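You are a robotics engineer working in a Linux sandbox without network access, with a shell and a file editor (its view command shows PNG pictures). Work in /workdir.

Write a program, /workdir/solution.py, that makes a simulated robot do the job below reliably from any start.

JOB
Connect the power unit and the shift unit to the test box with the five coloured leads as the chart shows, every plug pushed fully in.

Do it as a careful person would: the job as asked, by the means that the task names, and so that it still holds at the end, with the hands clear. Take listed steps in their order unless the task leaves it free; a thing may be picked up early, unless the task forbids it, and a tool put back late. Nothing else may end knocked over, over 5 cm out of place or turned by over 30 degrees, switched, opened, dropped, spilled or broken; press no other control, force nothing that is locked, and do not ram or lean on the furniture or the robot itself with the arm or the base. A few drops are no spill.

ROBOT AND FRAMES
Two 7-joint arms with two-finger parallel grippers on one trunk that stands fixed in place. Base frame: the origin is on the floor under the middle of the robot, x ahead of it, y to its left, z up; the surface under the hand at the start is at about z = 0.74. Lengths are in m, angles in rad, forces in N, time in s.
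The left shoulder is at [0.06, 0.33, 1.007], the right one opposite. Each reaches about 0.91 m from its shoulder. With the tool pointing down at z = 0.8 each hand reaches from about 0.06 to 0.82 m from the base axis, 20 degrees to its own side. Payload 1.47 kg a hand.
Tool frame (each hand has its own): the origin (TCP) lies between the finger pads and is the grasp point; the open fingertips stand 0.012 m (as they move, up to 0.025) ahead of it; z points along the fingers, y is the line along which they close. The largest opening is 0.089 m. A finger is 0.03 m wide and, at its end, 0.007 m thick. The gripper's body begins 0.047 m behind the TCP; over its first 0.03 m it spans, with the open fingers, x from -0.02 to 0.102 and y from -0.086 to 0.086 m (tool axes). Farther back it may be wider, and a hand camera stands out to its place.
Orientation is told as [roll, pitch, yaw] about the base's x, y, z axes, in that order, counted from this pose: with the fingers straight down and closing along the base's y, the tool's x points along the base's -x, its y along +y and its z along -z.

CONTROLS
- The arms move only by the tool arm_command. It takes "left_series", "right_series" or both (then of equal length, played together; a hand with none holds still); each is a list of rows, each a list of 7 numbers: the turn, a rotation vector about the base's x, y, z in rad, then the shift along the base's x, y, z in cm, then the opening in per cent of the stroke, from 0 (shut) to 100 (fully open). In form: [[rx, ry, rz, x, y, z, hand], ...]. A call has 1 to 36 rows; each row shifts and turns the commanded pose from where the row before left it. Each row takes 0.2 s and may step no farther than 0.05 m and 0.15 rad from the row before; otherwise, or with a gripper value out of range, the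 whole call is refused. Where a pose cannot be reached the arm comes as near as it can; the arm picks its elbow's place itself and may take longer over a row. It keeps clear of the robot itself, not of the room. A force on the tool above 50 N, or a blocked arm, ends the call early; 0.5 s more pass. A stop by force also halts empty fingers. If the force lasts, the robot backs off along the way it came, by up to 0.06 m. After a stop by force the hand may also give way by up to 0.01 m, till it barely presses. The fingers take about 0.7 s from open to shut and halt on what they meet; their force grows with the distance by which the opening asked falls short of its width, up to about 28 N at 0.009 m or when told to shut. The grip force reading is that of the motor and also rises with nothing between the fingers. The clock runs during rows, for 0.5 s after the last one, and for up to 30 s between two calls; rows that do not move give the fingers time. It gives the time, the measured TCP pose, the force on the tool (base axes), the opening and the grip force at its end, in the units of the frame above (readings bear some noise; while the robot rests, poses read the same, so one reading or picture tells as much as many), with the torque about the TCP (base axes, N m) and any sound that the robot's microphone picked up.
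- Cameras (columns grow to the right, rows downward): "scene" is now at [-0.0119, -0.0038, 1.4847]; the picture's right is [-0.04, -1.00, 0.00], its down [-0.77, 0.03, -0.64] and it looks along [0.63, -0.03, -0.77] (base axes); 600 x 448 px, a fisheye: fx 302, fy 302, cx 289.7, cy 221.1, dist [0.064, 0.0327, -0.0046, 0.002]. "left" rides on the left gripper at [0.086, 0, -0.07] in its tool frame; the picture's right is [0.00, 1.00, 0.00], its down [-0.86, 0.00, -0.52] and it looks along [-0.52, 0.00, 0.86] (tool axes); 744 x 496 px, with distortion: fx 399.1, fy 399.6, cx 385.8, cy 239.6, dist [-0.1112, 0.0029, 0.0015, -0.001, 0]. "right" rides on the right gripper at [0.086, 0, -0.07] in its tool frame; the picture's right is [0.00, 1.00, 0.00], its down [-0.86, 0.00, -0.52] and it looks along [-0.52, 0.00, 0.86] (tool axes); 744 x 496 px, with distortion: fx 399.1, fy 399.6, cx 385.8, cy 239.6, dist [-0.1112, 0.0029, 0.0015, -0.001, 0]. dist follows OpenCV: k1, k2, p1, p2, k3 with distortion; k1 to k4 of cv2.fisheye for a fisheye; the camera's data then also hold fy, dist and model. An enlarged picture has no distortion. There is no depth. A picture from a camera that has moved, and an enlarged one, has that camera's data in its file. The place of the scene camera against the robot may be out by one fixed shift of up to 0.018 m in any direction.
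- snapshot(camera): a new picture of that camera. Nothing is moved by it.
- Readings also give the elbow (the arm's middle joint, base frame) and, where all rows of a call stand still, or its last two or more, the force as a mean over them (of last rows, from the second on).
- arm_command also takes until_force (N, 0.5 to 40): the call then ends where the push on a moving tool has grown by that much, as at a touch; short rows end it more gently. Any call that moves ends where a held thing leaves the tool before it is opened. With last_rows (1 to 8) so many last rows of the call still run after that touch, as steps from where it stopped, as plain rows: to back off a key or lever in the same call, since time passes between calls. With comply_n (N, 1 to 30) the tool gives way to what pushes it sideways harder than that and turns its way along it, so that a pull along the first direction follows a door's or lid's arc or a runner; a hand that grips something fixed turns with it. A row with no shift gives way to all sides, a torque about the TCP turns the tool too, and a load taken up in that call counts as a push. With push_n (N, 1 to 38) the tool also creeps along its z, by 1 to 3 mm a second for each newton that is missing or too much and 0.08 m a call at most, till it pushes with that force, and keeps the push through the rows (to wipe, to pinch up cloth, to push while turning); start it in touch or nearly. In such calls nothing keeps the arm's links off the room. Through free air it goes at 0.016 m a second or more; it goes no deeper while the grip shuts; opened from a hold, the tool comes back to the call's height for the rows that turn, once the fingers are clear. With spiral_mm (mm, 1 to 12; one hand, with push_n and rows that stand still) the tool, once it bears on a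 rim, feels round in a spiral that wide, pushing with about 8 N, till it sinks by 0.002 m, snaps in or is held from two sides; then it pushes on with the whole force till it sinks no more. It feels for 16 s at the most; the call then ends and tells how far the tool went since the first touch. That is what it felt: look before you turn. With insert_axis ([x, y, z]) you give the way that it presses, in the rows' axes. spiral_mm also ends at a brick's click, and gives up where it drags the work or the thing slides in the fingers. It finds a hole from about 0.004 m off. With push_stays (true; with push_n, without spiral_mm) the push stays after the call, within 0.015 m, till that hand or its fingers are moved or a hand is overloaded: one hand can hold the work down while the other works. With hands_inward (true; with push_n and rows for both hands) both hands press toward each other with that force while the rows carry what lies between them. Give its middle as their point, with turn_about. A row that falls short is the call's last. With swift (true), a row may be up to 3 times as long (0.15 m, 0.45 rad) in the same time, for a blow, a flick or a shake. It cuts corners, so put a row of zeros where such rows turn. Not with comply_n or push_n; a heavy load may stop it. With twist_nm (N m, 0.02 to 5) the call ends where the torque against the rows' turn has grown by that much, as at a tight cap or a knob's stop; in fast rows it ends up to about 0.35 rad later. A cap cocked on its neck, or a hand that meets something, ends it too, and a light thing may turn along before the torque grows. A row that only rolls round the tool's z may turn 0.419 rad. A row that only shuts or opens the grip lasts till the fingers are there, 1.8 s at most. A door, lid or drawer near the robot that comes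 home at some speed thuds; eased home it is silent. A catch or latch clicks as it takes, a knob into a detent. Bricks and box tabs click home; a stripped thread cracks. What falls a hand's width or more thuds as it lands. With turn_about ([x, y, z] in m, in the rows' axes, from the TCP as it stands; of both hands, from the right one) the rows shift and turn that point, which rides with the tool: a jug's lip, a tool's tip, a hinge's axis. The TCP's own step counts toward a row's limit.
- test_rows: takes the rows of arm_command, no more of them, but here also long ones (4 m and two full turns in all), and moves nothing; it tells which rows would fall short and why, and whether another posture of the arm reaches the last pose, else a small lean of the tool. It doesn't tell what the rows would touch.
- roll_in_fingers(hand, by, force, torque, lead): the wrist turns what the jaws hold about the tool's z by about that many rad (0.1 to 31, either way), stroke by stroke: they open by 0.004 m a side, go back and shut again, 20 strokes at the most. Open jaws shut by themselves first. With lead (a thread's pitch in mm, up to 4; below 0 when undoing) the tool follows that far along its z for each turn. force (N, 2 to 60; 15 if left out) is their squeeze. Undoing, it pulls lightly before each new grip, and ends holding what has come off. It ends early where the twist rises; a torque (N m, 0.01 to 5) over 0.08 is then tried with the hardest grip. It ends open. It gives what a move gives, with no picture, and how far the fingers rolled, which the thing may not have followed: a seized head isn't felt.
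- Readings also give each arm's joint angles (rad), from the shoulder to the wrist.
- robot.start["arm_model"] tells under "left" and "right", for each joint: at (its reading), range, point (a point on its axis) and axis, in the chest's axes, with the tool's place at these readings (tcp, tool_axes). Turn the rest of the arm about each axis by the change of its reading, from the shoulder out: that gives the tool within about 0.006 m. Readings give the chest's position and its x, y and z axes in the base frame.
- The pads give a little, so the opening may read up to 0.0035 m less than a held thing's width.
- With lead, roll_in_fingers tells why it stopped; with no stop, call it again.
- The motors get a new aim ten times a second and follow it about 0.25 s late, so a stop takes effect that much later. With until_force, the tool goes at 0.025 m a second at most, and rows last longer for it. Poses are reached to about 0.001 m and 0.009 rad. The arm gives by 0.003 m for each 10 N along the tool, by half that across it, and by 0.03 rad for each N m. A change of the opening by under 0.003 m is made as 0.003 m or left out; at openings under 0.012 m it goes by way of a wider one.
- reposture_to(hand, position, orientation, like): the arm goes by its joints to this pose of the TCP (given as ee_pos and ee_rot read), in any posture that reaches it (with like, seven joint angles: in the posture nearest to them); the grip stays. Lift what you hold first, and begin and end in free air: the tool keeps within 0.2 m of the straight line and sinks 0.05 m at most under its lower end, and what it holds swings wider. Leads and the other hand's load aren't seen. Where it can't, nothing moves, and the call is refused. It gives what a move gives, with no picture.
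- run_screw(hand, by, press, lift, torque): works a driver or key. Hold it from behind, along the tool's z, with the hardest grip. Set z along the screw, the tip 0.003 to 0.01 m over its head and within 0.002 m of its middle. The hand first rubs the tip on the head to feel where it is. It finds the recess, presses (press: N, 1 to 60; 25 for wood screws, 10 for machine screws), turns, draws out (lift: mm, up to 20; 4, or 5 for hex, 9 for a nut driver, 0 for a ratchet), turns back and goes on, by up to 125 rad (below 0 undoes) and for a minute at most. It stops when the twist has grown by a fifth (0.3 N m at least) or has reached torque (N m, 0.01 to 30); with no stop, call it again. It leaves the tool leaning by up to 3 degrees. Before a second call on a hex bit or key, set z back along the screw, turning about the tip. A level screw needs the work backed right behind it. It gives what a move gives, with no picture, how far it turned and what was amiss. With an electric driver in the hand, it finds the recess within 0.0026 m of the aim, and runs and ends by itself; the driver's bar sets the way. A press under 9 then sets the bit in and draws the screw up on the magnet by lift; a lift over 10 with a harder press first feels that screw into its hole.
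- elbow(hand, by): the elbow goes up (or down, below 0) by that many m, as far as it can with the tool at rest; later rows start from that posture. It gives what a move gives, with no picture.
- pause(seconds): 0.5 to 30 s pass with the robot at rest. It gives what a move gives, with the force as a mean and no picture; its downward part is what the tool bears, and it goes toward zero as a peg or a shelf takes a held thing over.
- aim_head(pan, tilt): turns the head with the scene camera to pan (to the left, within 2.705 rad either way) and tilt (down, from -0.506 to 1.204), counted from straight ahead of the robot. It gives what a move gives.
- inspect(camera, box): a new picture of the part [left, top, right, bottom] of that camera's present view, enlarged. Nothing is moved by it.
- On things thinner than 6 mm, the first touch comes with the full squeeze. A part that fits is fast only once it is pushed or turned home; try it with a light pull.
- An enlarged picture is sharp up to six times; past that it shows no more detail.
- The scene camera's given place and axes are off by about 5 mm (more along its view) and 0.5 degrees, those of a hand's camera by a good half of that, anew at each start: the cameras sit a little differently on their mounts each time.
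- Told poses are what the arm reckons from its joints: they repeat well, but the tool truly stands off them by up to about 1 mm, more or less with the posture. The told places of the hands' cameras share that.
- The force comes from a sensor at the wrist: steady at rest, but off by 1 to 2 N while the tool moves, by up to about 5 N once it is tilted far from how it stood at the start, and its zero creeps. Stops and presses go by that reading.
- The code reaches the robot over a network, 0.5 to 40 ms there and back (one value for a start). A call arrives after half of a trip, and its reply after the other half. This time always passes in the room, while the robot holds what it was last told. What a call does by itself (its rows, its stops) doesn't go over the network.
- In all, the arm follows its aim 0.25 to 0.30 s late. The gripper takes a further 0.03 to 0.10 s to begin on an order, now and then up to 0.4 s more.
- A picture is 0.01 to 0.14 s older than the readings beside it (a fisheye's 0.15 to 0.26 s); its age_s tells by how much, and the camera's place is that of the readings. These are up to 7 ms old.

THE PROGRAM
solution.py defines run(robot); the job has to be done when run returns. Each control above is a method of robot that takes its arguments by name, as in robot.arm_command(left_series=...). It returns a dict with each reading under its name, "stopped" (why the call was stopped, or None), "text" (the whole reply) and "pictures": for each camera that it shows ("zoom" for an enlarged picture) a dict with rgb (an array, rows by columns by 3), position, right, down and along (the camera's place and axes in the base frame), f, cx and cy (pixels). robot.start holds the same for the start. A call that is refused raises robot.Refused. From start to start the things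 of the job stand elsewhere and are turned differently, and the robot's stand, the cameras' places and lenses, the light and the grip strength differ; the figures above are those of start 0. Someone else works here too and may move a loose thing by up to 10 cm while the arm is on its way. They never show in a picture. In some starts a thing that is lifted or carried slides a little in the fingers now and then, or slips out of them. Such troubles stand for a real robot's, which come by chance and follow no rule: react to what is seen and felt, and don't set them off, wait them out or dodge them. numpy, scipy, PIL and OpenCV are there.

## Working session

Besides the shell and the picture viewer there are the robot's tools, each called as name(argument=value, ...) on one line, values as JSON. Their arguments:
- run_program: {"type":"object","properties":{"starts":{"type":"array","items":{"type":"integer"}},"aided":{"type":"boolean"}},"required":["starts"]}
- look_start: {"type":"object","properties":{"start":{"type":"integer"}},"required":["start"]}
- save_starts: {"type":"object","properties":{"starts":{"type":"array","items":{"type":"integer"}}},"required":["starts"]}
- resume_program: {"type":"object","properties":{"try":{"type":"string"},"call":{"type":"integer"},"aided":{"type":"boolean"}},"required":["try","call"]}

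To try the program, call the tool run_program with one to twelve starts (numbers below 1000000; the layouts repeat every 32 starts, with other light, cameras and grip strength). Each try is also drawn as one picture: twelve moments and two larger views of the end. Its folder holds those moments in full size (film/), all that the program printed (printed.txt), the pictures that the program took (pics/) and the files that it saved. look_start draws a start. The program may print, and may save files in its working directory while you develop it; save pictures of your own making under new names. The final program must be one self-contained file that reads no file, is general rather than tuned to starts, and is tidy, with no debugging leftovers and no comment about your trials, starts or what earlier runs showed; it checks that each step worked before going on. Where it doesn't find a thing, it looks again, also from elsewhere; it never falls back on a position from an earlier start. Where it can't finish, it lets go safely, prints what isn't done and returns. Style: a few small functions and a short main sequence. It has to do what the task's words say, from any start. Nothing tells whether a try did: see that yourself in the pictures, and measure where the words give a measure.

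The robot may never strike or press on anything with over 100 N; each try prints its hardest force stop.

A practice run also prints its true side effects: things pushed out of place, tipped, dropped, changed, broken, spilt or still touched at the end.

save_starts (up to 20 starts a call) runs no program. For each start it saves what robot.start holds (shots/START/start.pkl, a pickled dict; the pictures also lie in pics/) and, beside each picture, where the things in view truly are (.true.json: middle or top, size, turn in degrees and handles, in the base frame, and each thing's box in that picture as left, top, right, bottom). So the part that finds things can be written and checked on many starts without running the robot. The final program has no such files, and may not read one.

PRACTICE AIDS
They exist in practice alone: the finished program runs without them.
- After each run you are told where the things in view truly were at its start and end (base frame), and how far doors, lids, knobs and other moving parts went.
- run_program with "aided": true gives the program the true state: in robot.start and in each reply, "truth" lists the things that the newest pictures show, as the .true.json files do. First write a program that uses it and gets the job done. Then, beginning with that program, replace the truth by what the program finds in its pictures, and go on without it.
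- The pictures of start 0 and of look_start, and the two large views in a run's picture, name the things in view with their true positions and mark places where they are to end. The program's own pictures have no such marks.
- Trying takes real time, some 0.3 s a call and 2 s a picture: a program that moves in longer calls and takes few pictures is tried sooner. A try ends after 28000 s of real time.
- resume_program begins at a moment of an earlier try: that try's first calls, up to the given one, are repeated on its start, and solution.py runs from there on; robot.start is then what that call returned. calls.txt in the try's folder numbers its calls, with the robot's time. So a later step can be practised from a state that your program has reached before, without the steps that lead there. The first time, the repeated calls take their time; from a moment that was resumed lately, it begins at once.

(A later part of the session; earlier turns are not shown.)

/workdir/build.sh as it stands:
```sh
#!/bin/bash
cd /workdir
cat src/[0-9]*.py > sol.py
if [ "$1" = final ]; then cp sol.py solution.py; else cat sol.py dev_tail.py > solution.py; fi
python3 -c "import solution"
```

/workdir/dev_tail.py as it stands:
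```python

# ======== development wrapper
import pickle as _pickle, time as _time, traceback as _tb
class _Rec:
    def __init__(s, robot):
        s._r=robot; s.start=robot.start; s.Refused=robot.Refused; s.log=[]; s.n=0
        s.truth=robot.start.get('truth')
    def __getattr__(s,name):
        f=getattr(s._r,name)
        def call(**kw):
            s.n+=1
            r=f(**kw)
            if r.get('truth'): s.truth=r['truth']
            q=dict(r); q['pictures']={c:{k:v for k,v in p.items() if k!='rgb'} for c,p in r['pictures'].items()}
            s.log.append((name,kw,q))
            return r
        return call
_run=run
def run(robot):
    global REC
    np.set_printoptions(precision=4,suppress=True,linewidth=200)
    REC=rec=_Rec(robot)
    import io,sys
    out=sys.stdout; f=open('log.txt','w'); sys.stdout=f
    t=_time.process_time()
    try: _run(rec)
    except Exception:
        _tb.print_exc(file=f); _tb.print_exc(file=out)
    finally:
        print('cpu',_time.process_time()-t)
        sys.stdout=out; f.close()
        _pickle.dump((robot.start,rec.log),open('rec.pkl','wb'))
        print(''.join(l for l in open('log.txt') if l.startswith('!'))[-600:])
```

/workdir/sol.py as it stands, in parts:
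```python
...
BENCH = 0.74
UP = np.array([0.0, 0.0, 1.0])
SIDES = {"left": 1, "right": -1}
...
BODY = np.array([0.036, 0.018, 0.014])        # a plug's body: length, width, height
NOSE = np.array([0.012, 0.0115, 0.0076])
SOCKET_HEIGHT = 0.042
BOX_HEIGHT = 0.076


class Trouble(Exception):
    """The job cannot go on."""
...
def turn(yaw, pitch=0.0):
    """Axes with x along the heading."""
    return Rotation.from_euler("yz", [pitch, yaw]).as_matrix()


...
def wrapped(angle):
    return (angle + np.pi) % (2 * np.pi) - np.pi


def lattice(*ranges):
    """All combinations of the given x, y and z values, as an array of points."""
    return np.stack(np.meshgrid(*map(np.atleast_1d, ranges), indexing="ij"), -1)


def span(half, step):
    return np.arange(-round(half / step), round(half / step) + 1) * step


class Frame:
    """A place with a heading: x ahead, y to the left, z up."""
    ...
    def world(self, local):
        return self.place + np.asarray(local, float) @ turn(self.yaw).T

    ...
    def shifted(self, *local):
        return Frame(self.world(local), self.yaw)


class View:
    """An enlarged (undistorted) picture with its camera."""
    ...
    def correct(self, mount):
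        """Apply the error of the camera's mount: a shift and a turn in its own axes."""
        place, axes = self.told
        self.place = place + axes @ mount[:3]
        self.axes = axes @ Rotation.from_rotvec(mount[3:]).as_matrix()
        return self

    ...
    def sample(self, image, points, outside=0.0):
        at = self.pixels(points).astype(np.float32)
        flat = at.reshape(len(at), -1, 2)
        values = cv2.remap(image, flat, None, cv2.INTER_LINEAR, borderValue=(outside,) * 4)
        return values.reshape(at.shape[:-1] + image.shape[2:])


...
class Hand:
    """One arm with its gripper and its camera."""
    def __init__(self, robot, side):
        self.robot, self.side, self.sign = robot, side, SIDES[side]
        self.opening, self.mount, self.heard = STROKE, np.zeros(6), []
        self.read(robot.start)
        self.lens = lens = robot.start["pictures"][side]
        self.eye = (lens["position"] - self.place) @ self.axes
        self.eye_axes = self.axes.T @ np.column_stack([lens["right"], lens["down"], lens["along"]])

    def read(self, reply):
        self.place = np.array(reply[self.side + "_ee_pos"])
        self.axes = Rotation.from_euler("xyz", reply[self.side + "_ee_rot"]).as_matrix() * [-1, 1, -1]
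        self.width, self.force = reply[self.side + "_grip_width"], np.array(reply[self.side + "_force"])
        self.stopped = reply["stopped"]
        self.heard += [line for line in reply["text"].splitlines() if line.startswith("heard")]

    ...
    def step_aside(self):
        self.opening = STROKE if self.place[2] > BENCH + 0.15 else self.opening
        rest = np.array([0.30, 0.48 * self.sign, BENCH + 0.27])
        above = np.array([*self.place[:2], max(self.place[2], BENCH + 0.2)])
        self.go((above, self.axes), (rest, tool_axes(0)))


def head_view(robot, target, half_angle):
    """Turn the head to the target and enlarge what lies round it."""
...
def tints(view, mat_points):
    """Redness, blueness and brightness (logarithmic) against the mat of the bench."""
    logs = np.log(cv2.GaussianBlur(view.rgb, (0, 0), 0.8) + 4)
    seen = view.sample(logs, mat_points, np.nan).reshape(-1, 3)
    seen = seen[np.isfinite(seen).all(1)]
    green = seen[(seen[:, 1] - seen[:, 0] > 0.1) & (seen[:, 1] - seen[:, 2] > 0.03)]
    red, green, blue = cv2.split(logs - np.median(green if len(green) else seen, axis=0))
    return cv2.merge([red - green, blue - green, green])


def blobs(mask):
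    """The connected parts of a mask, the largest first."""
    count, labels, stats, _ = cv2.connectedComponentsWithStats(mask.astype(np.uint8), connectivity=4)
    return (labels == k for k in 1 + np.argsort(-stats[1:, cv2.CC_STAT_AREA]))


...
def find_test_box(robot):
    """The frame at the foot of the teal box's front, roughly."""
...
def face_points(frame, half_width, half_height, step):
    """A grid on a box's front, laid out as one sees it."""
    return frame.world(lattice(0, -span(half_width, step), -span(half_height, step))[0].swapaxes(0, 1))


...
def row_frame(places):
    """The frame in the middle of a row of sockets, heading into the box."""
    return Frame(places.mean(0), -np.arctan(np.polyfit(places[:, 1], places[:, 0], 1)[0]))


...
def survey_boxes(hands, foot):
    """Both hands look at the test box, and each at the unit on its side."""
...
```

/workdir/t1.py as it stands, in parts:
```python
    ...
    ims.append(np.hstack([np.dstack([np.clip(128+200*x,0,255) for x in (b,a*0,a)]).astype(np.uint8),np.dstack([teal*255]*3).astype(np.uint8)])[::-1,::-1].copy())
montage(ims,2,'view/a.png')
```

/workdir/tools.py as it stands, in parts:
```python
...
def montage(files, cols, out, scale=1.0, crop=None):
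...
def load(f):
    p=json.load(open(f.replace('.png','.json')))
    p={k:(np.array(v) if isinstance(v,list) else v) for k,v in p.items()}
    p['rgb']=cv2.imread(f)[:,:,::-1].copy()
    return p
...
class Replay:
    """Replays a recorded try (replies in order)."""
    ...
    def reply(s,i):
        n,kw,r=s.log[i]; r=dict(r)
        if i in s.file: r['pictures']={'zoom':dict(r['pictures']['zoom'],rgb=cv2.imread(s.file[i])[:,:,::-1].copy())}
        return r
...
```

```bash
cd /workdir && cat > prep.py <<'EOF'
# replays the survey of the recorded tries and caches the result
import glob, pickle, sys, numpy as np
from tools import *
import sol
from sol import *
np.set_printoptions(precision=4,suppress=True,linewidth=200)
out={}
for d in sorted(glob.glob('runs/011_*'))+sorted(glob.glob('runs/010_*')):
    r=Replay(d)
    hands=[Hand(r,s) for s in SIDES]
    for h in hands: h.step_aside()
    foot=find_test_box(r)
    boxes,places=survey_boxes(hands,foot)
    panel=row_frame(places[0])
    zi=sorted(r.file)
    pics=[r.reply(i) for i in zi[-3:]]
    truth=[t for p in pics[1:] for t in (p.get('truth') or [])]
    out[int(d.split('start')[1])]=dict(views=[b[0][1] for b in boxes],places=places,chart=View(pics[0]['pictures']['zoom']),
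        over=[View(p['pictures']['zoom']).correct(h.mount) for p,h in zip(pics[1:],hands)],truth=truth,mounts=[h.mount for h in hands],hands=[(h.eye,h.eye_axes) for h in hands])
    print(d,[len(b) for b in boxes],[len(p) for p in places],panel.place,round(panel.yaw,4),[round(row_frame(p).yaw,4) for p in places[1:]], np.ptp(np.concatenate(places),axis=0)[[0,2]])
pickle.dump(out,open('cache.pkl','wb'))
print(out[1]['truth'][:3])
montage([cv2.resize(o['chart'].rgb.astype(np.uint8)[:,:,::-1],(300,300),interpolation=cv2.INTER_AREA) for o in out.values()],5,'view/a.png')
EOF
python3 prep.py
```

```text
runs/011_start1 [8, 2, 2] [5, 2, 3] [0.4746 0.     0.7829] 0.0015 [-0.0001, -0.0003] [0.0016 0.0014]
runs/011_start11 [8, 2, 2] [5, 2, 3] [ 0.4746 -0.0491  0.7819] 0.0014 [-0.0015, -0.0021] [0.0008 0.0008]
runs/011_start13 [8, 2, 2] [5, 2, 3] [0.4741 0.0002 0.7818] 0.0052 [0.0025, 0.0068] [0.002  0.0006]
runs/011_start14 [8, 2, 2] [5, 2, 3] [ 0.5748 -0.0501  0.782 ] 0.0056 [0.0051, 0.0066] [0.0014 0.001 ]
runs/011_start16 [8, 2, 2] [5, 2, 3] [ 0.4749 -0.1     0.7814] 0.0011 [0.002, 0.0029] [0.0008 0.0008]
runs/011_start19 [8, 2, 2] [5, 2, 3] [ 0.474  -0.0002  0.7818] -0.0019 [0.0014, -0.001] [0.0007 0.0006]
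runs/011_start2 [8, 2, 2] [5, 2, 3] [ 0.5243 -0.0496  0.7816] 0.001 [0.0019, 0.0024] [0.0008 0.0009]
runs/011_start3 [8, 2, 2] [5, 2, 3] [ 0.5249 -0.0486  0.7821] 0.0002 [-0.0033, -0.0035] [0.0007 0.0007]
runs/011_start5 [8, 2, 2] [5, 2, 3] [ 0.5745 -0.1003  0.7825] 0.0014 [0.0003, 0.0022] [0.001  0.0007]
runs/011_start6 [8, 2, 2] [5, 2, 3] [ 0.5249 -0.0499  0.782 ] -0.0009 [0.0011, 0.0005] [0.001  0.0012]
runs/011_start7 [8, 2, 2] [5, 2, 3] [0.474  0.0005 0.7819] 0.0002 [-0.003, -0.0007] [0.0009 0.0009]
runs/011_start8 [8, 2, 2] [5, 2, 3] [0.4743 0.0014 0.7821] -0.0002 [0.0028, 0.0019] [0.0017 0.0017]
runs/010_start0 [8, 2, 2] [5, 2, 3] [0.4753 0.0001 0.7816] 0.0013 [0.0027, -0.0017] [0.0007 0.0009]
runs/010_start18 [8, 2, 2] [5, 2, 3] [0.525  0.1005 0.7816] -0.0004 [0.0002, -0.0] [0.0006 0.0001]
[{'name': 'red lead', 'centre': [0.33, 0.372, 0.743], 'corners': [[0.264, 0.398, 0.742], [0.382, 0.296, 0.747], [0.416, 0.34, 0.747], [0.287, 0.432, 0.742]], 'top_z': 0.747}, {'name': 'red plug', 'centre': [0.442, 0.321, 0.747], 'size': [0.018, 0.014, 0.048], 'yaw': -128.0, 'tilt': 90, 'foot_top_z': [0.74, 0.754]}, {'name': 'red plug', 'centre': [0.408, 0.276, 0.747], 'size': [0.018, 0.014, 0.048], 'yaw': -128.0, 'tilt': 90, 'foot_top_z': [0.74, 0.754]}]
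```

View /workdir/view/a.png

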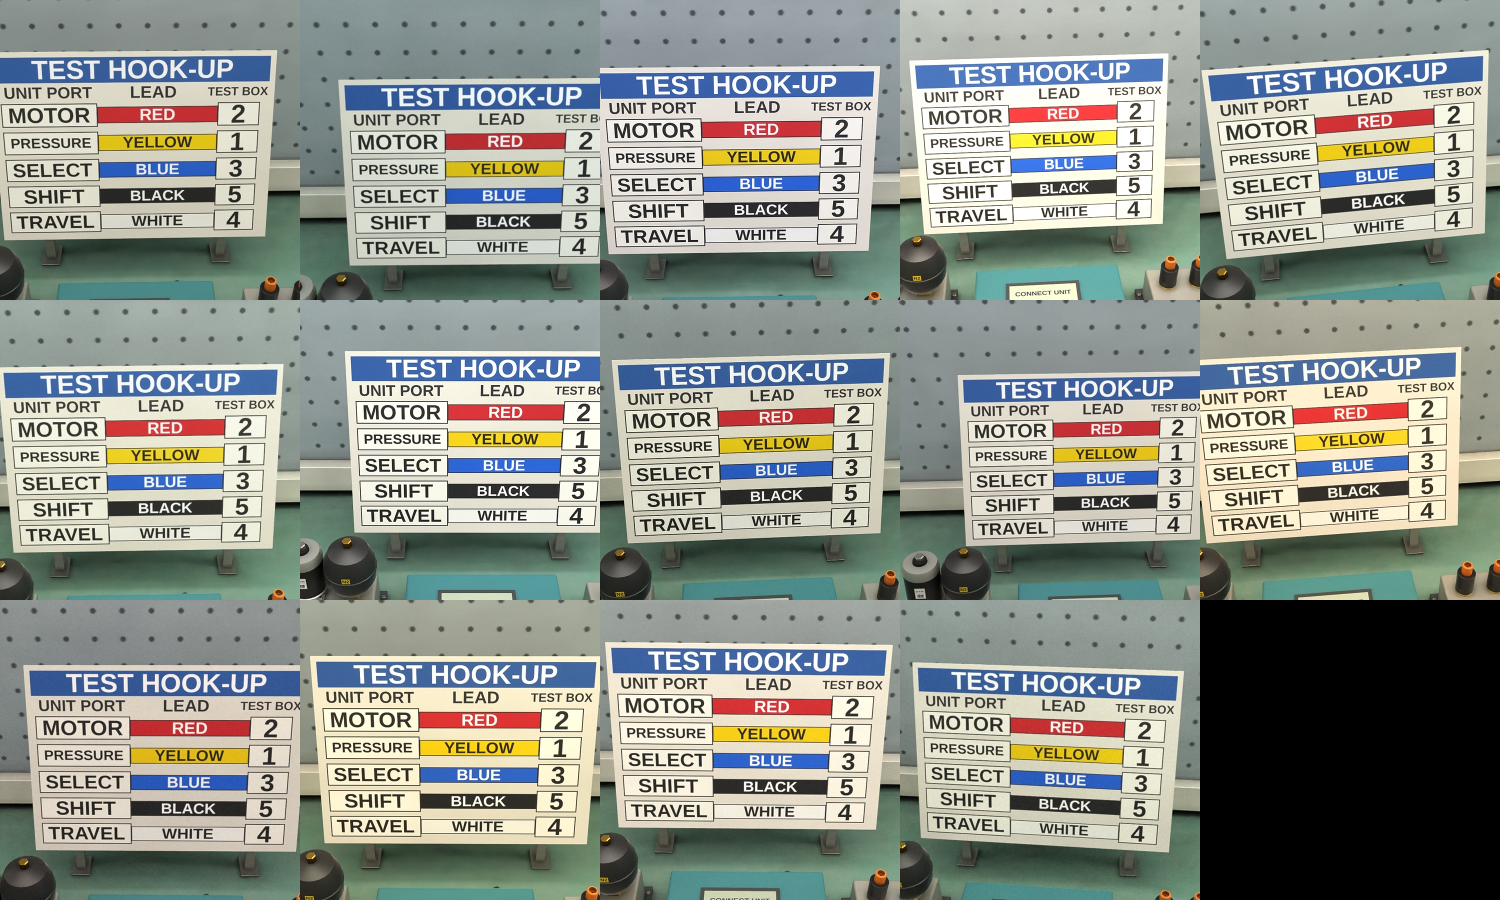

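```bash
cd /workdir && cat > src/30_chart.py <<'EOF'

# ---------------------------------------------------------------- the chart

def lettering(picture):
    """The dark print on the bright field in a picture, cut to size, with its aspect."""
    grey = picture.min(2)
    field = next(blobs(grey > 0.8 * np.percentile(grey, 85)))
    inside = cv2.fillConvexPoly(np.zeros(grey.shape, np.uint8), cv2.convexHull(cv2.findNonZero(np.uint8(field))), 1)
    inside = cv2.erode(inside, np.ones((5, 5)), borderValue=0) > 0
    ink = np.clip(1 - grey / np.median(grey[field]), 0, 1) * inside
    x, y, width, height = cv2.boundingRect(np.uint8(ink > 0.6 * ink.max()))
    ink = cv2.GaussianBlur(cv2.resize(ink[y:y + height, x:x + width], (48, 16), interpolation=cv2.INTER_AREA), (0, 0), 1)
    return (ink - ink.mean()).ravel() / (ink.std() * np.sqrt(ink.size) + 1e-6), np.log(width / height)


def socket_label(view, socket):
    return lettering(view.sample(view.rgb, face_points(socket.shifted(0, 0, 0.0205), 0.024, 0.010, 0.0003)))


def match_print(cells, labels):
    """For each cell of the chart the label with the same print, or None if in doubt."""
    alike = np.array([[ink @ other - 0.3 * abs(aspect - its) for other, its in labels] for ink, aspect in cells])
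    rows, chosen = linear_sum_assignment(-alike)
    return chosen if alike[rows, chosen].min() > 0.5 else None


def chart_picture(robot, panel, wide):
    """The chart under its blue title bar, as seen square on."""
    wall = panel.shifted(0.25, 0, 0.15)
    view, points = head_view(robot, wall.place, 0.55), face_points(wall, 0.45, 0.3, 0.002)
    red, green, blue = cv2.split(view.sample(view.rgb, points))
    title = next(blobs((blue > 1.8 * red + 10) & (blue > 1.3 * green)), None)
    if title is None:
        return None
    local = wall.local(points[title])
    width = np.ptp(local[:, 1])
    middle = wall.shifted(0, local[:, 1].min() + width / 2, local[:, 2].max() - 0.42 * width)
    view = head_view(robot, middle.place, wide * width / np.linalg.norm(middle.place - view.place))
    return view.sample(view.rgb, face_points(middle, 0.56 * width, 0.48 * width, width / 700))


def chart_rows(picture):
    """For each row of the chart: the port's print, the bar's colour and the number's print."""
    grey = cv2.GaussianBlur(picture.min(2), (0, 0), 1)
    paper = (grey > 0.82 * cv2.dilate(grey, np.ones((9, 9)))) & (grey > 0.6 * np.percentile(grey, 90))
    _, _, stats, _ = cv2.connectedComponentsWithStats(np.uint8(paper), connectivity=4)
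    cells = [box[:4] for box in stats[1:] if 80 < box[2] < 280 and 45 < box[3] < 100 and box[4] > 0.4 * box[2] * box[3]]
    ports, numbers = ([cell for cell in cells if (cell[2] > 170) == wide] for wide in (True, False))
    if not len(ports) == len(numbers) == len(COLOURS):
        return []
    rows = []
    for port, number in zip(*(sorted(column, key=lambda cell: cell[1]) for column in (ports, numbers))):
        port_cell, number_cell = (picture[y:y + height, x:x + width] for x, y, width, height in (port, number))
        x, y = port[0] + port[2] + 25, port[1] + port[3] // 2
        bar = np.median(picture[y - 6:y + 7, x - 10:x + 11], (0, 1)) / np.median(port_cell, (0, 1))
        rows.append((lettering(port_cell), bar, lettering(number_cell)))
    return rows


def read_chart(robot, views, sockets):
    """The two sockets of each colour, the left one first."""
    inputs, ports = sockets[0], sockets[1] + sockets[2]
    labels = [[socket_label(view, socket) for socket in box] for view, box in zip(views, sockets)]
    for wide in (0.62, 0.75, 0.55):
        picture = chart_picture(robot, row_frame(np.array([socket.place for socket in inputs])), wide)
        rows = chart_rows(picture) if picture is not None else []
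        if not rows:
            continue
        names, bars, numbers = zip(*rows)
        names, numbers = match_print(names, labels[1] + labels[2]), match_print(numbers, labels[0])
        _, colours = linear_sum_assignment(np.linalg.norm(np.array(bars)[:, None] - list(COLOURS.values()), axis=2))
        if names is not None and numbers is not None:
            return {list(COLOURS)[colour]: sorted([ports[name], inputs[number]], key=lambda socket: -socket.place[1])
                    for colour, name, number in zip(colours, names, numbers)}
    raise Trouble("the chart cannot be read")
EOF
python3 - <<'EOF'
import re
s=open('src/10_base.py').read()
s=s.replace('BOX_HEIGHT = 0.076\n','BOX_HEIGHT = 0.076\nCOLOURS = {"red": (0.9, 0.2, 0.2), "yellow": (1.0, 0.85, 0.15), "blue": (0.15, 0.4, 0.9),\n           "white": (1.0, 1.0, 1.0), "black": (0.15, 0.15, 0.15)}\n')
open('src/10_base.py','w').write(s)
EOF
./build.sh; cat > t2.py <<'EOF'
import pickle, numpy as np, cv2
from tools import *
import sol
from sol import *
np.set_printoptions(precision=2,suppress=True,linewidth=200)
C=pickle.load(open('cache.pkl','rb'))
ims=[]
for k,o in C.items():
    sol.head_view=lambda r,t,h:o['chart']
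    yaw=row_frame(o['places'][0]).yaw
    sockets=[[Frame(p,yaw) for p in b] for b in o['places']]
    pic=sol.chart_picture(None,row_frame(o['places'][0]),0.6)
    ims.append(cv2.resize(pic.astype(np.uint8)[:,:,::-1],None,fx=.35,fy=.35))
    rows=chart_rows(pic)
    if not rows: print(k,'no rows'); continue
    labels = [[socket_label(view, socket) for socket in box] for view, box in zip(o['views'], sockets)]
    names,bars,nums=zip(*rows)
    res=[]
    for cells,lab in((names,labels[1]+labels[2]),(nums,labels[0])):
        A=np.array([[ink @ other - 0.3 * abs(aspect - its) for other, its in lab] for ink, aspect in cells])
        S=np.sort(A,1); res+=[A.argmax(1),S[:,-1].min().round(2),(S[:,-1]-S[:,-2]).min().round(2)]
    print(k,*res, np.linalg.norm(np.array(bars)[:, None] - list(COLOURS.values()), axis=2).argmin(1))
montage(ims,5,'view/a.png')
EOF
python3 t2.py
```

```text
1 [0 1 2 3 4] 0.78 0.69 [1 0 2 4 3] 0.86 0.32 [0 1 2 4 3]
11 no rows
13 [0 1 2 3 4] 0.87 0.7 [1 0 2 4 3] 0.87 0.36 [0 1 2 4 3]
14 [0 1 2 3 4] 0.86 0.7 [1 0 2 4 3] 0.89 0.35 [0 1 2 4 3]
16 [0 1 2 3 4] 0.73 0.64 [1 0 2 4 3] 0.77 0.31 [0 1 2 4 3]
19 [0 1 2 3 4] 0.88 0.7 [1 0 2 4 3] 0.85 0.36 [0 1 2 4 3]
2 no rows
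3 [0 1 2 3 4] 0.9 0.71 [1 0 2 4 3] 0.82 0.34 [0 1 2 4 3]
5 [0 1 2 3 4] 0.91 0.74 [1 0 2 4 3] 0.78 0.36 [0 1 2 4 3]
6 [0 1 2 3 4] 0.88 0.7 [1 0 2 4 3] 0.82 0.35 [0 1 2 4 3]
7 [0 1 2 3 4] 0.89 0.68 [1 0 2 4 3] 0.77 0.34 [0 1 2 4 3]
8 [0 1 2 3 4] 0.88 0.67 [1 0 2 4 3] 0.87 0.36 [0 1 2 4 3]
0 [0 1 2 3 4] 0.8 0.64 [1 0 2 4 3] 0.81 0.28 [0 1 2 4 3]
18 [0 1 2 3 4] 0.77 0.62 [1 0 2 4 3] 0.9 0.34 [0 1 2 4 3]
```

View /workdir/view/a.png

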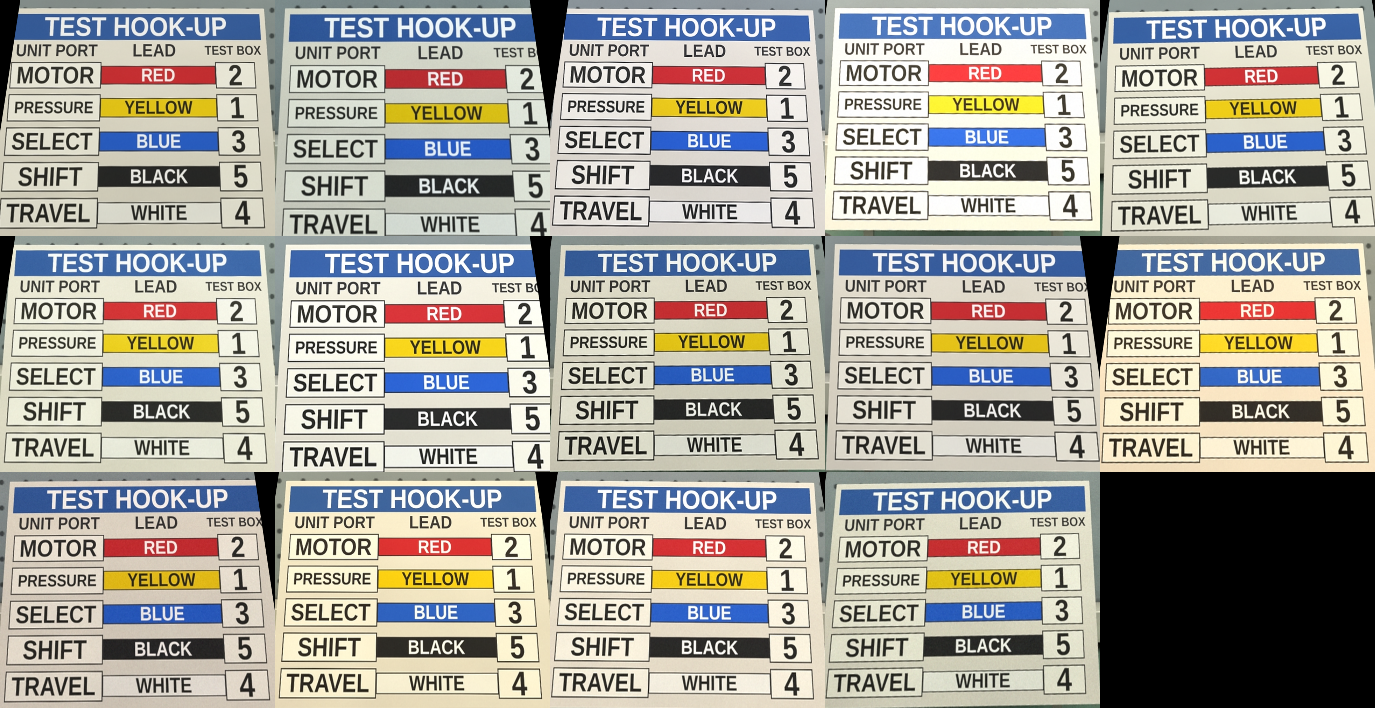

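```bash
cd /workdir && sed -i 's/face_points(middle, 0.56 \* width, 0.48 \* width, width \/ 700)/face_points(middle, 0.62 * width, 0.52 * width, width \/ 700)/' src/30_chart.py && ./build.sh && cat > t3.py <<'EOF'
import pickle, numpy as np, cv2
from tools import *
from sol import *
C=pickle.load(open('cache.pkl','rb'))
ims=[]
for k in (1,5,6,7,8,11,13,14,19,16):
    o=C[k]; panel=row_frame(o['places'][0]).shifted(0,0,-0.042)
    halves=[]
    for v,ys in zip(o['over'],(np.arange(0.42,0,-0.001),np.arange(0,-0.42,-0.001))):
        pts=panel.world(lattice(np.arange(0.01,-0.30,-0.001),ys,0.01)[:,:,0])
        halves.append(v.sample(v.rgb,pts))
    im=np.hstack(halves).astype(np.uint8)[:,:,::-1].copy(); cv2.putText(im,str(k),(5,300),0,.8,(0,0,255),2)
    ims.append(im)
montage(ims,2,'view/a.png',0.9)
EOF
python3 t3.py
```

```text
(no output)
```

View /workdir/view/a.png

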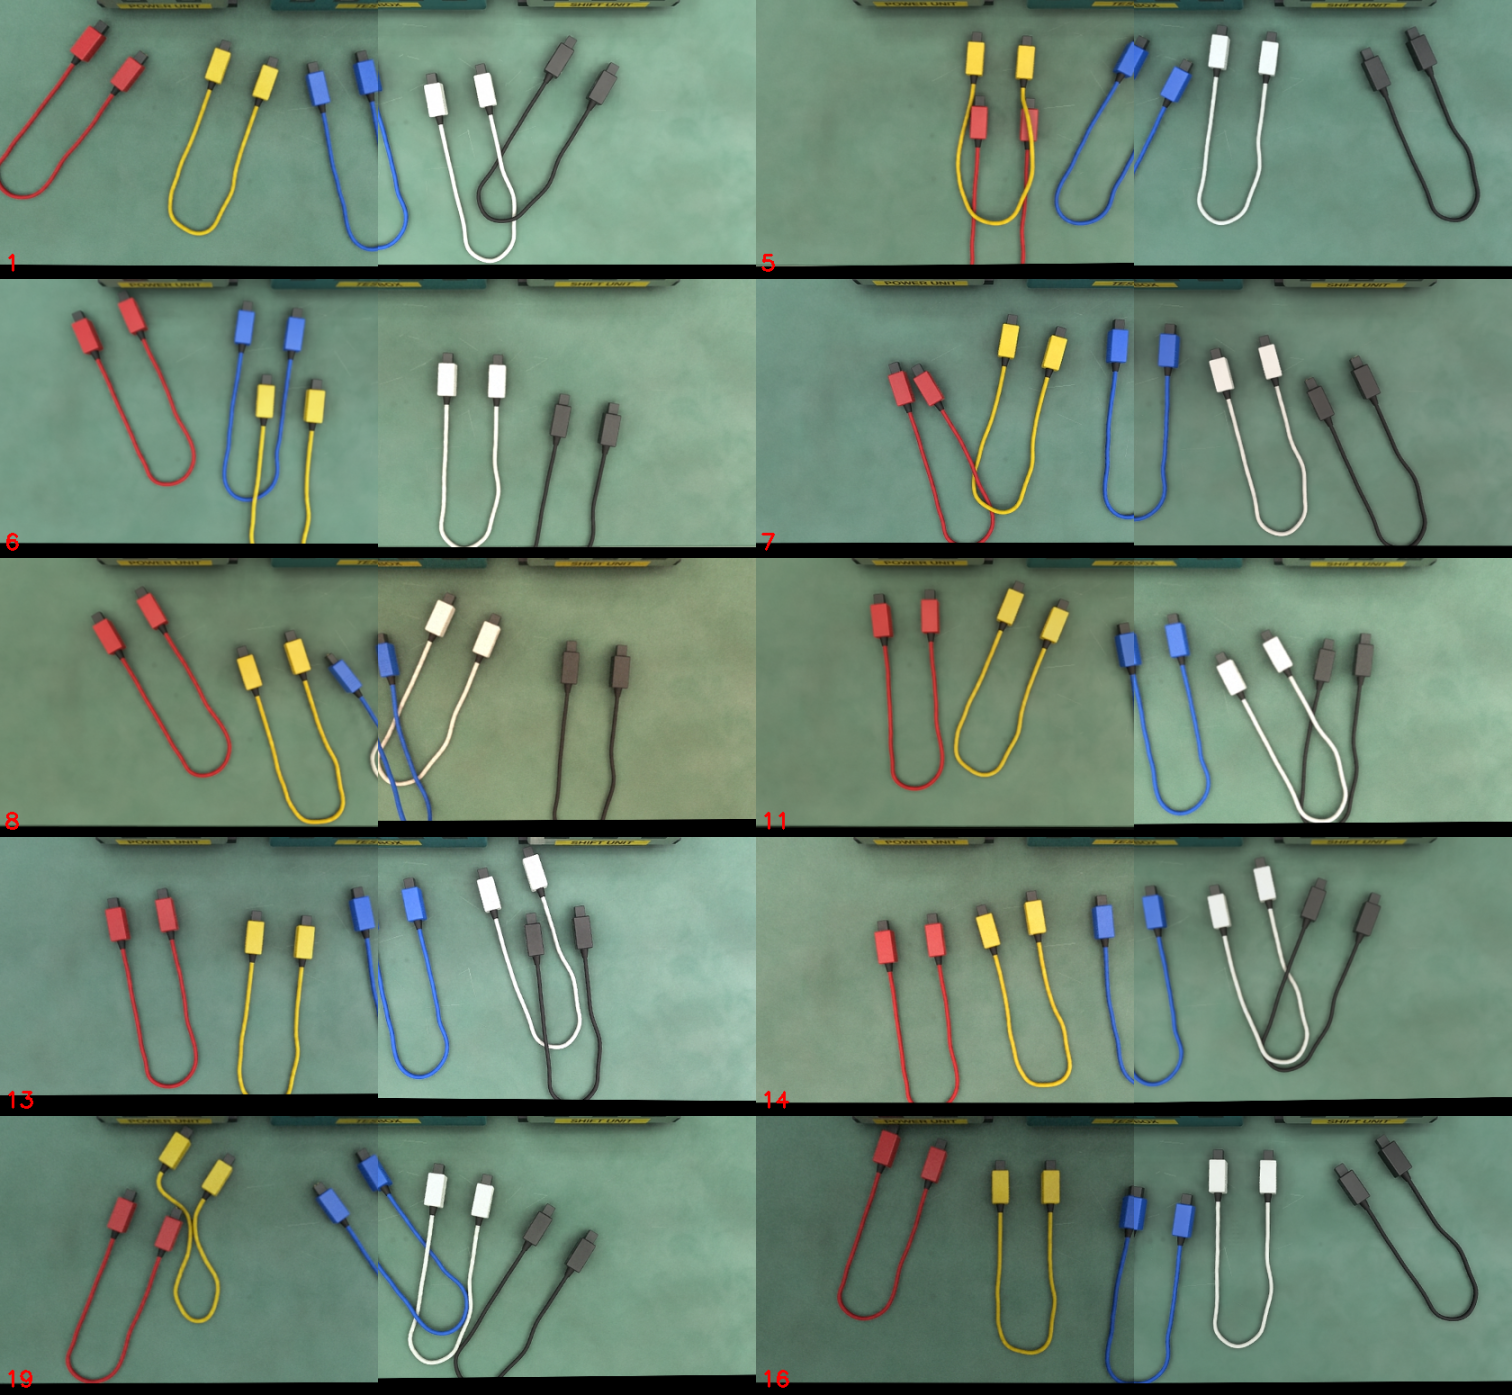

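```bash
cd /workdir && python3 - <<'EOF'
s=open('src/20_panel.py').read()
s=s.replace('''    green = seen[(seen[:, 1] - seen[:, 0] > 0.1) & (seen[:, 1] - seen[:, 2] > 0.03)]
''','''    green = seen[(2 * seen[:, 1] - seen[:, 0] - seen[:, 2] > 0.15) & (seen[:, 1] > seen[:, [0, 2]].max(1))]
''')
open('src/20_panel.py','w').write(s)
EOF
./build.sh; cat > t3.py <<'EOF'
import pickle, numpy as np, cv2
from tools import *
from sol import *
np.set_printoptions(precision=2,suppress=True,linewidth=200)
C=pickle.load(open('cache.pkl','rb'))
S={}
mats=[]
for k,o in C.items():
    panel=row_frame(o['places'][0]).shifted(0,0,-0.042)
    for v,sg in zip(o['over'],(1,-1)):
        mp=panel.world(lattice(np.arange(-0.25,-0.01,0.005),sg*np.arange(-0.05,0.4,0.005),0)[:,:,0])
        T=tints(v,mp)
        m=v.sample(v.rgb,mp).reshape(-1,3); mats.append(np.median(m,0))
        S.setdefault('mat',[]).extend(v.sample(T,mp).reshape(-1,3))
        for t in o['truth']:
            if 'plug' not in t['name']: continue
            f=Frame(t['centre'],np.radians(t['yaw']+90))
            if sg*panel.local(f.place)[1]<-0.05: continue
            S.setdefault(t['name'],[]).append(np.median(v.sample(T,f.world(lattice(span(.01,.002)-.006,span(.004,.002),.007)[:,:,0])),(0,1)))
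            S.setdefault('nose',[]).append(np.median(v.sample(T,f.world(lattice(span(.001,.001)+.02,span(.002,.001),.004)[:,:,0])),(0,1)))
            S.setdefault('boot',[]).append(np.median(v.sample(T,f.world(lattice(span(.001,.001)-.029,span(.001,.001),.002)[:,:,0])),(0,1)))
            S.setdefault('cable'+t['name'],[]).append(np.median(v.sample(T,f.world(lattice(span(.001,.001)-.039,span(.0005,.0005),.001)[:,:,0])),(0,1)))
for n,a in S.items(): print(n,len(a),*np.percentile(np.array(a),[5,50,95],axis=0))
m=np.log(np.array(mats)); print((2*m[:,1]-m[:,0]-m[:,2]), m[:,1]-m[:,0], m[:,1]-m[:,2])
EOF
python3 t3.py
```

```text
mat 120960 [-0.03 -0.01 -0.5 ] [ 0.01  0.   -0.01] [0.23 0.13 0.09]
red plug 48 [ 1.    0.13 -0.63] [ 1.13  0.15 -0.49] [ 1.28  0.17 -0.37]
nose 278 [ 0.2   0.08 -0.61] [ 0.23  0.1  -0.43] [ 0.24  0.12 -0.34]
boot 278 [ 0.18  0.05 -1.05] [ 0.24  0.09 -0.89] [ 0.27  0.12 -0.79]
cablered plug 48 [ 0.66  0.05 -0.89] [ 1.28  0.14 -0.78] [ 1.37  0.18 -0.5 ]
yellow plug 48 [ 0.28 -0.89  0.4 ] [ 0.35 -0.74  0.43] [ 0.38 -0.59  0.47]
cableyellow plug 48 [ 0.32 -1.15  0.08] [ 0.37 -1.06  0.3 ] [ 0.41 -0.73  0.37]
blue plug 86 [-0.23  0.64 -0.22] [-0.15  0.71 -0.13] [-0.08  0.76 -0.05]
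cableblue plug 86 [-0.3   0.02 -0.52] [-0.25  0.72 -0.3 ] [ 0.05  0.79 -0.17]
white plug 48 [0.11 0.1  0.36] [0.24 0.14 0.52] [0.25 0.16 0.56]
cablewhite plug 48 [0.15 0.08 0.2 ] [0.23 0.1  0.44] [0.25 0.14 0.51]
black plug 48 [ 0.24  0.09 -0.58] [ 0.25  0.11 -0.5 ] [ 0.26  0.12 -0.41]
cableblack plug 48 [ 0.09  0.04 -1.02] [ 0.21  0.09 -0.86] [ 0.23  0.11 -0.56]
[0.41 0.4  0.4  0.37 0.35 0.33 0.33 0.4  0.43 0.42 0.42 0.42 0.41 0.38 0.4  0.41 0.41 0.41 0.39 0.39 0.37 0.36 0.41 0.37 0.37 0.35 0.4  0.4 ] [0.26 0.25 0.18 0.21 0.24 0.23 0.16 0.24 0.28 0.28 0.28 0.27 0.27 0.23 0.25 0.25 0.23 0.29 0.25 0.22 0.25 0.23 0.19 0.12 0.21 0.2  0.22 0.25] [0.15 0.15 0.22 0.16 0.11 0.1  0.17 0.16 0.16 0.13 0.14 0.16 0.14 0.14 0.15 0.16 0.17 0.12 0.14 0.17 0.12 0.14 0.22 0.26 0.16 0.15 0.18 0.14]
```

```bash
cd /workdir && python3 - <<'EOF'
s=open('src/20_panel.py').read()
s=s.replace('''    green = seen[(2 * seen[:, 1] - seen[:, 0] - seen[:, 2] > 0.15) & (seen[:, 1] > seen[:, [0, 2]].max(1))]
''','''    green = seen[abs(seen @ [-1, 2, -1] - 0.39) < 0.15]
''')
open('src/20_panel.py','w').write(s)
s=open('src/10_base.py').read()
s=s.replace('''NOSE = np.array([0.012, 0.0115, 0.0076])
''','')
s=s.replace('''def span(half, step):''','''def ramp(values, middle, half):
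    """A soft step from 0 to 1."""
    return np.clip((values - middle) / (2 * half) + 0.5, 0, 1)


def span(half, step):''')
open('src/10_base.py','w').write(s)
EOF
cat > src/40_plugs.py <<'EOF'

# ---------------------------------------------------------------- finding plugs

def cone(*sections):
    """Points round the x axis, for each section given as (x, radius)."""
    angles = np.arange(8) * np.pi / 4
    return np.array([[x, radius * np.cos(a), radius * np.sin(a)] for x, radius in sections for a in angles])


class Plug:
    """A plug, with the middle of its body as origin and its nose along x."""

    SHELL = lattice(*np.outer(BODY / 2, [-1, 1])).reshape(-1, 3)
    NOSE = lattice([0.018, TIP], [-0.0057, 0.0057], [-0.0038, 0.0038]).reshape(-1, 3)
    BOOT = cone((-0.018, 0.0045), (-0.028, 0.003))
    TAIL = cone((-0.028, 0.0023), (-0.045, 0.0023))

    def __init__(self, colour, place, axes):
        self.colour, self.place, self.axes = colour, np.array(place, float), axes
        self.frame = Frame(place, np.arctan2(axes[1, 0], axes[0, 0]))
        self.on_edge = abs(axes[2, 1]) > 0.7

    def world(self, local):
        return self.place + np.asarray(local) @ self.axes.T

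    def moved(self, shift=(0, 0, 0), rotation=(0, 0, 0)):
        """The plug shifted and turned in the base's axes."""
        return Plug(self.colour, self.place + shift, cv2.Rodrigues(np.array(rotation, float))[0] @ self.axes)


def lying(colour, place, yaw, on_edge=False):
    """A plug that lies on the bench."""
    roll = [[1, 0, 0], [0, 0, -1], [0, 1, 0]] if on_edge else np.eye(3)
    return Plug(colour, [*place[:2], BENCH + BODY[1 if on_edge else 2] / 2], turn(yaw) @ roll)


def seated(colour, socket):
    return Plug(colour, socket.world([-BODY[0] / 2, 0, 0]), turn(socket.yaw))


class Sight:
    """A picture of the bench, sorted by the colours of the leads."""

    def __init__(self, view, mat_points):
        redness, blueness, light = cv2.split(tints(view, mat_points))
        masks = {"red": ramp(redness, 0.6, 0.2), "yellow": ramp(-blueness, 0.35, 0.2), "blue": ramp(blueness, 0.38, 0.15)}
        plain = 1 - np.max(list(masks.values()), axis=0)
        grey = ramp(redness + blueness, 0.19, 0.08)
        masks["white"] = plain * np.maximum(grey * ramp(light, -0.1, 0.1), ramp(light, 0.35, 0.08))
        masks["black"] = plain * grey * ramp(-light, 0.1, 0.1)
        self.view, self.masks = view, masks

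    def draw(self, image, plug, parts, value, corner=(0, 0)):
        for part in parts:
            outline = cv2.convexHull(np.int32(np.clip(self.view.pixels(plug.world(part)) - corner, -9000, 9000) * 16))
            cv2.fillConvexPoly(image, outline, value, cv2.LINE_AA, 4)
        return image

    def erase(self, plug, margin=0.002):
        """Take a known plug out of the masks."""
        size = 2 * int(margin * self.view.f / np.linalg.norm(plug.place - self.view.place)) + 3
        shape = self.draw(np.zeros(self.view.rgb.shape[:2], np.uint8), plug, [Plug.SHELL, Plug.NOSE, Plug.BOOT], 255)
        keep = cv2.dilate(shape, np.ones((size, size))) < 128
        self.masks = {colour: mask * keep for colour, mask in self.masks.items()}

    def judge(self, near):
        """A function that rates poses near the given plug: 1 for a perfect match."""
        size = self.view.rgb.shape[1::-1]
        pixels = self.view.pixels(near.place + lattice([-0.05, 0.05], [-0.05, 0.05], [-0.01, 0.01])).reshape(-1, 2)
        low, high = (np.clip(corner, 0, size).astype(int) for corner in (pixels.min(0), pixels.max(0)))
        if (high - low).min() < 5:
            return lambda plug: -1.0
        masks = {colour: mask[low[1]:high[1], low[0]:high[0]] for colour, mask in self.masks.items()}
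        anything = sum(masks.values())
        evidence = cv2.merge([1.4 * masks[colour] + 0.6 * anything - 1 for colour in (near.colour, "black")])

        def shape(plug):
            image = np.zeros(evidence.shape, np.uint8)
            self.draw(image, plug, [Plug.TAIL], (255, 0), low)
            self.draw(image, plug, [Plug.NOSE], (0, 255), low)
            self.draw(image, plug, [Plug.SHELL], (255, 0), low)
            return self.draw(image, plug, [Plug.BOOT], (0, 255), low).ravel().astype(np.float32)

        area = shape(near).sum() + 1
        return lambda plug: float(shape(plug) @ evidence.ravel() / area)

    def find(self, colour, place):
        """The best match of a plug lying at about this place, and its rating."""
        rate = self.judge(lying(colour, place, 0))
        yaws = np.arange(-np.pi, np.pi, np.pi / 12)
        best = yaws[np.argmax([rate(lying(colour, place, yaw)) for yaw in yaws])]
        return max((polish(rate, lying(colour, place, yaw, on_edge), FLAT)
                    for yaw in (best, best + np.pi) for on_edge in (False, True)), key=lambda found: found[1])

    def find_all(self, colour, points):
        """Matches of plugs over a grid of points on the bench."""
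        step = np.linalg.norm(points[0, 1] - points[0, 0])
        density = cv2.GaussianBlur(self.view.sample(self.masks[colour], points + 0.01 * UP), (0, 0), 0.007 / step)
        peaks = np.argwhere((density > 0.45) & (density == cv2.dilate(density, np.ones((int(0.02 / step),) * 2))))
        peaks = sorted(map(tuple, peaks), key=lambda peak: -density[peak])[:4]
        return [self.find(colour, points[peak]) for peak in peaks]


FLAT = np.array([[0.003, 0, 0, 0, 0, 0], [0, 0.003, 0, 0, 0, 0], [0, 0, 0, 0, 0, 0.15]])


def polish(rate, plug, freedoms):
    """The best rated pose that the plug reaches by its freedoms (shift and turn), and its rating."""
    def pose(amounts):
        return plug.moved(*np.split(amounts @ freedoms, 2))

    simplex = np.vstack([np.zeros(len(freedoms)), np.eye(len(freedoms))])
    fit = minimize(lambda amounts: -rate(pose(amounts)), simplex[0], method="Nelder-Mead",
                   options={"initial_simplex": simplex, "xatol": 0.03, "fatol": 0.002})
    return pose(fit.x), -fit.fun
EOF
sed -i 's/^SOCKET_HEIGHT = 0.042/TIP = 0.030                                   # from the middle of the body to the end of the nose\nSOCKET_HEIGHT = 0.042/' src/10_base.py
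./build.sh; cat > t3.py <<'EOF'
import pickle, numpy as np, cv2, time
from tools import *
from sol import *
np.set_printoptions(precision=1,suppress=True,linewidth=200)
C=pickle.load(open('cache.pkl','rb'))
E=[]
for k,o in C.items():
    panel=row_frame(o['places'][0]).shifted(0,0,-0.042)
    t0=time.time(); found=[]
    for v,sg in zip(o['over'],(1,-1)):
        pts=panel.world(lattice(np.arange(-0.26,-0.012,0.002),sg*np.arange(-0.03,0.45,0.002),0)[:,:,0])
        s=Sight(v,pts)
        for c in COLOURS: found+=s.find_all(c,pts)
    line=[]
    for p,q in found:
        ts=[Frame(t['centre'],np.radians(t['yaw']+90)).shifted(-.006,0,0) for t in o['truth'] if t['name']==p.colour+' plug']
        if not ts: continue
        t=min(ts,key=lambda t:np.linalg.norm(t.place-p.place))
        e=np.r_[1000*t.local(p.place)[:2],np.degrees(wrapped(p.frame.yaw-t.yaw))]
        if np.abs(e[:2]).max()>2 or abs(e[2])>4 or q<0.7 or p.on_edge: line.append(f'{p.colour} {q:.2f} {e} {p.on_edge}')
        else: E.append(np.r_[e,100*q])
    print(k,len(found),round(time.time()-t0,1),line)
print(np.mean(E,0),np.std(E,0))
EOF
python3 t3.py
```

```text
1 13 0.4 ['red 0.78 [-0.7 -1.9  1.1] True', 'red 0.79 [-0.9 -1.1  1.4] True', 'black -0.15 [-262.2  455.7   -5.6] False', 'blue 0.78 [-0.8 -0.7  0.8] True', 'blue -0.45 [-153.1   -7.1 -174.2] True', 'black 0.59 [ 1.5  1.2 -0.5] True', 'black 0.59 [0.7 1.  0.2] False']
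11 11 0.3 ['red 0.78 [-1.1  0.   0.1] True', 'blue 0.79 [-0.4  1.7 -0.8] True', 'blue 0.79 [0.4 2.  0.2] False', 'blue 0.80 [-0.3  2.3  0.5] False', 'black 0.60 [0.5 0.7 0.7] True', 'black 0.50 [ 0.   1.3 -0.2] True']
13 13 0.4 ['red 0.80 [-1.9  0.3  0.9] True', 'blue 0.80 [0.2 1.8 0.9] True', 'blue 0.83 [0.5 2.4 0.7] True', 'blue 0.79 [-2.  -1.8  1.3] True', 'blue -0.35 [-183.1   12.3  -49.7] True', 'black 0.70 [-0.1 -0.6  0.5] False', 'black 0.62 [ 1.1 -0.3 -0.7] True']
14 14 0.4 ['red 0.77 [-1.2 -2.4  0.9] True', 'blue 0.79 [ 0.6 -0.2 -0.4] True', 'blue -0.33 [-44.5   1.3   0.1] True', 'blue 0.77 [-0.7 -3.3  1.4] True', 'blue -0.34 [-46.1  -5.1   3.4] True', 'black 0.51 [ 2.7 -0.4 -0.9] True', 'black 0.57 [2.5 0.  0.5] True']
16 11 0.3 ['blue 0.81 [ 0.3  1.6 -0.1] True', 'blue 0.80 [ 0.2 -1.8  0.9] True', 'black 0.57 [ 0.4  0.  -0.7] True', 'black 0.44 [ 0.4 -0.3 -1.4] True']
19 12 0.4 ['yellow 0.18 [-66.7  -7.4  62.6] False', 'blue 0.81 [-0.7  0.2 -2.1] True', 'white 0.79 [-0.5 -0.1 -0.2] True', 'black 0.62 [-0.8  0.3  0.4] True', 'black 0.60 [-1.1 -0.3 -0.3] True']
2 14 0.4 ['red 0.79 [ 0.3 -0.5  1.3] True', 'blue 0.80 [-0.3  1.7 -0.2] True', 'blue 0.59 [ 0.3  0.5 -0.1] False', 'blue 0.81 [-1.  -2.2  1.5] True', 'blue -0.32 [-46.8  -4.3  -0. ] True', 'black 0.47 [-1.2 -0.  -3.1] True', 'black 0.58 [ 0.1  0.1 -0.7] True']
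3 13 0.4 ['red 0.80 [-0.4  2.3  0.5] True', 'red 0.81 [-0.1  2.9 -0.1] False', 'yellow 0.82 [-0.5  2.3  0.3] False', 'yellow 0.85 [-0.9  2.5 -0.3] False', 'blue 0.82 [-0.3  3.  -0.1] True', 'blue 0.82 [-0.2  2.  -0.6] False', 'blue -0.50 [-175.6   12.9  166.9] True', 'blue -0.43 [-119.2    1.1    3.5] True', 'white 0.82 [-0.3  2.3  0.1] False', 'black 0.48 [ 0.4  2.2 -0.7] True', 'black 0.60 [ 0.5  1.5 -0.3] True']
5 11 0.3 ['red 0.61 [ 2.5 -0.2  0.5] False', 'yellow 0.83 [ 2.1  0.  -0.3] False', 'blue 0.75 [ 2.   0.8 -0.4] False', 'blue 0.80 [ 0.6 -1.4  0.9] True', 'black 0.39 [ 1.4 -0.6  0.4] True', 'black 0.52 [ 0.  -1.1 -0.6] True']
6 10 0.3 ['red 0.73 [-1.9 -2.7 -0.8] True', 'black 0.55 [ 0.1  0.6 -0.7] True', 'black 0.65 [ 0.3  0.3 -0.1] True']
7 16 0.5 ['blue 0.81 [ 0.   1.2 -1.2] True', 'blue 0.81 [-0.8  2.1 -0.2] True', 'blue -0.42 [-107.7    4.3  179.5] True', 'blue -0.40 [-84.7   4.6   0.5] True', 'blue 0.81 [-1.2 -0.3  0.8] True', 'blue -0.28 [-172.8    3.1  133.9] True', 'blue -0.41 [-154.6   -7.3 -172.7] True', 'black 0.59 [ 0.1  0.2 -0.4] True', 'black 0.67 [ 0.7  1.  -0.3] True']
8 13 0.4 ['blue 0.74 [ -0.    0.9 -14.2] True', 'blue 0.67 [ 6.4 -6.9 90.4] True', 'blue 0.02 [-93.1  29.9   7. ] True', 'blue 0.72 [  0.1   3.2 -12.6] True', 'blue 0.69 [ 3.8 -5.4 87.5] True', 'black 0.57 [-1.6  1.6  0.3] True', 'black 0.63 [0.5 1.3 0.7] True']
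0 19 0.6 []
18 20 0.6 []
[ 0.1  0.1  0.3 80.9] [0.8 0.8 0.6 2.8]
```

```bash
cd /workdir && cat > dbg.py <<'EOF'
import numpy as np, cv2
from sol import *
BGR={'red':(0,0,255),'yellow':(0,255,255),'blue':(255,80,0),'white':(255,255,255),'black':(255,0,255)}
def show(s,plugs,centre=None,half=0.05,size=360,masks=True):
    v=s.view
    c=plugs[0].place if centre is None else centre
    px=v.pixels(c); r=half*v.f/((c-v.place)@v.axes)[2]; k=size/(2*r)
    M=np.array([[k,0,size/2-k*px[0]],[0,k,size/2-k*px[1]]])
    a=cv2.warpAffine(v.rgb.astype(np.uint8)[:,:,::-1],M,(size,size),flags=cv2.INTER_CUBIC)
    m=sum(s.masks[c][...,None]*np.array(BGR[c]) for c in BGR).clip(0,255).astype(np.uint8)
    b=cv2.warpAffine(m,M,(size,size))
    for p in plugs:
        for part in (Plug.SHELL,Plug.NOSE,Plug.BOOT):
            h=cv2.convexHull(np.int32(16*(v.pixels(p.world(part))@M[:,:2].T+M[:,2])))
            for im in (a,b): cv2.polylines(im,[h],True,(0,255,0),1,cv2.LINE_AA,4)
    return np.vstack([a,b]) if masks else a
EOF
cat > t4.py <<'EOF'
import pickle
from tools import *
from dbg import *
C=pickle.load(open('cache.pkl','rb'))
ims=[]
for k,vi,col in ((5,1,'black'),(8,0,'blue'),(13,1,'black'),(3,0,'red')):
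    o=C[k]; panel=row_frame(o['places'][0]).shifted(0,0,-0.042); sg=1-2*vi
    pts=panel.world(lattice(np.arange(-0.26,-0.012,0.002),sg*np.arange(-0.03,0.45,0.002),0)[:,:,0])
    s=Sight(o['over'][vi],pts)
    ps=[p for p,q in s.find_all(col,pts) if q>0.3]
    ims.append(show(s,ps,np.mean([p.place for p in ps],0),0.06))
montage(ims,4,'view/a.png')
EOF
python3 t4.py
```

```text
(no output)
```

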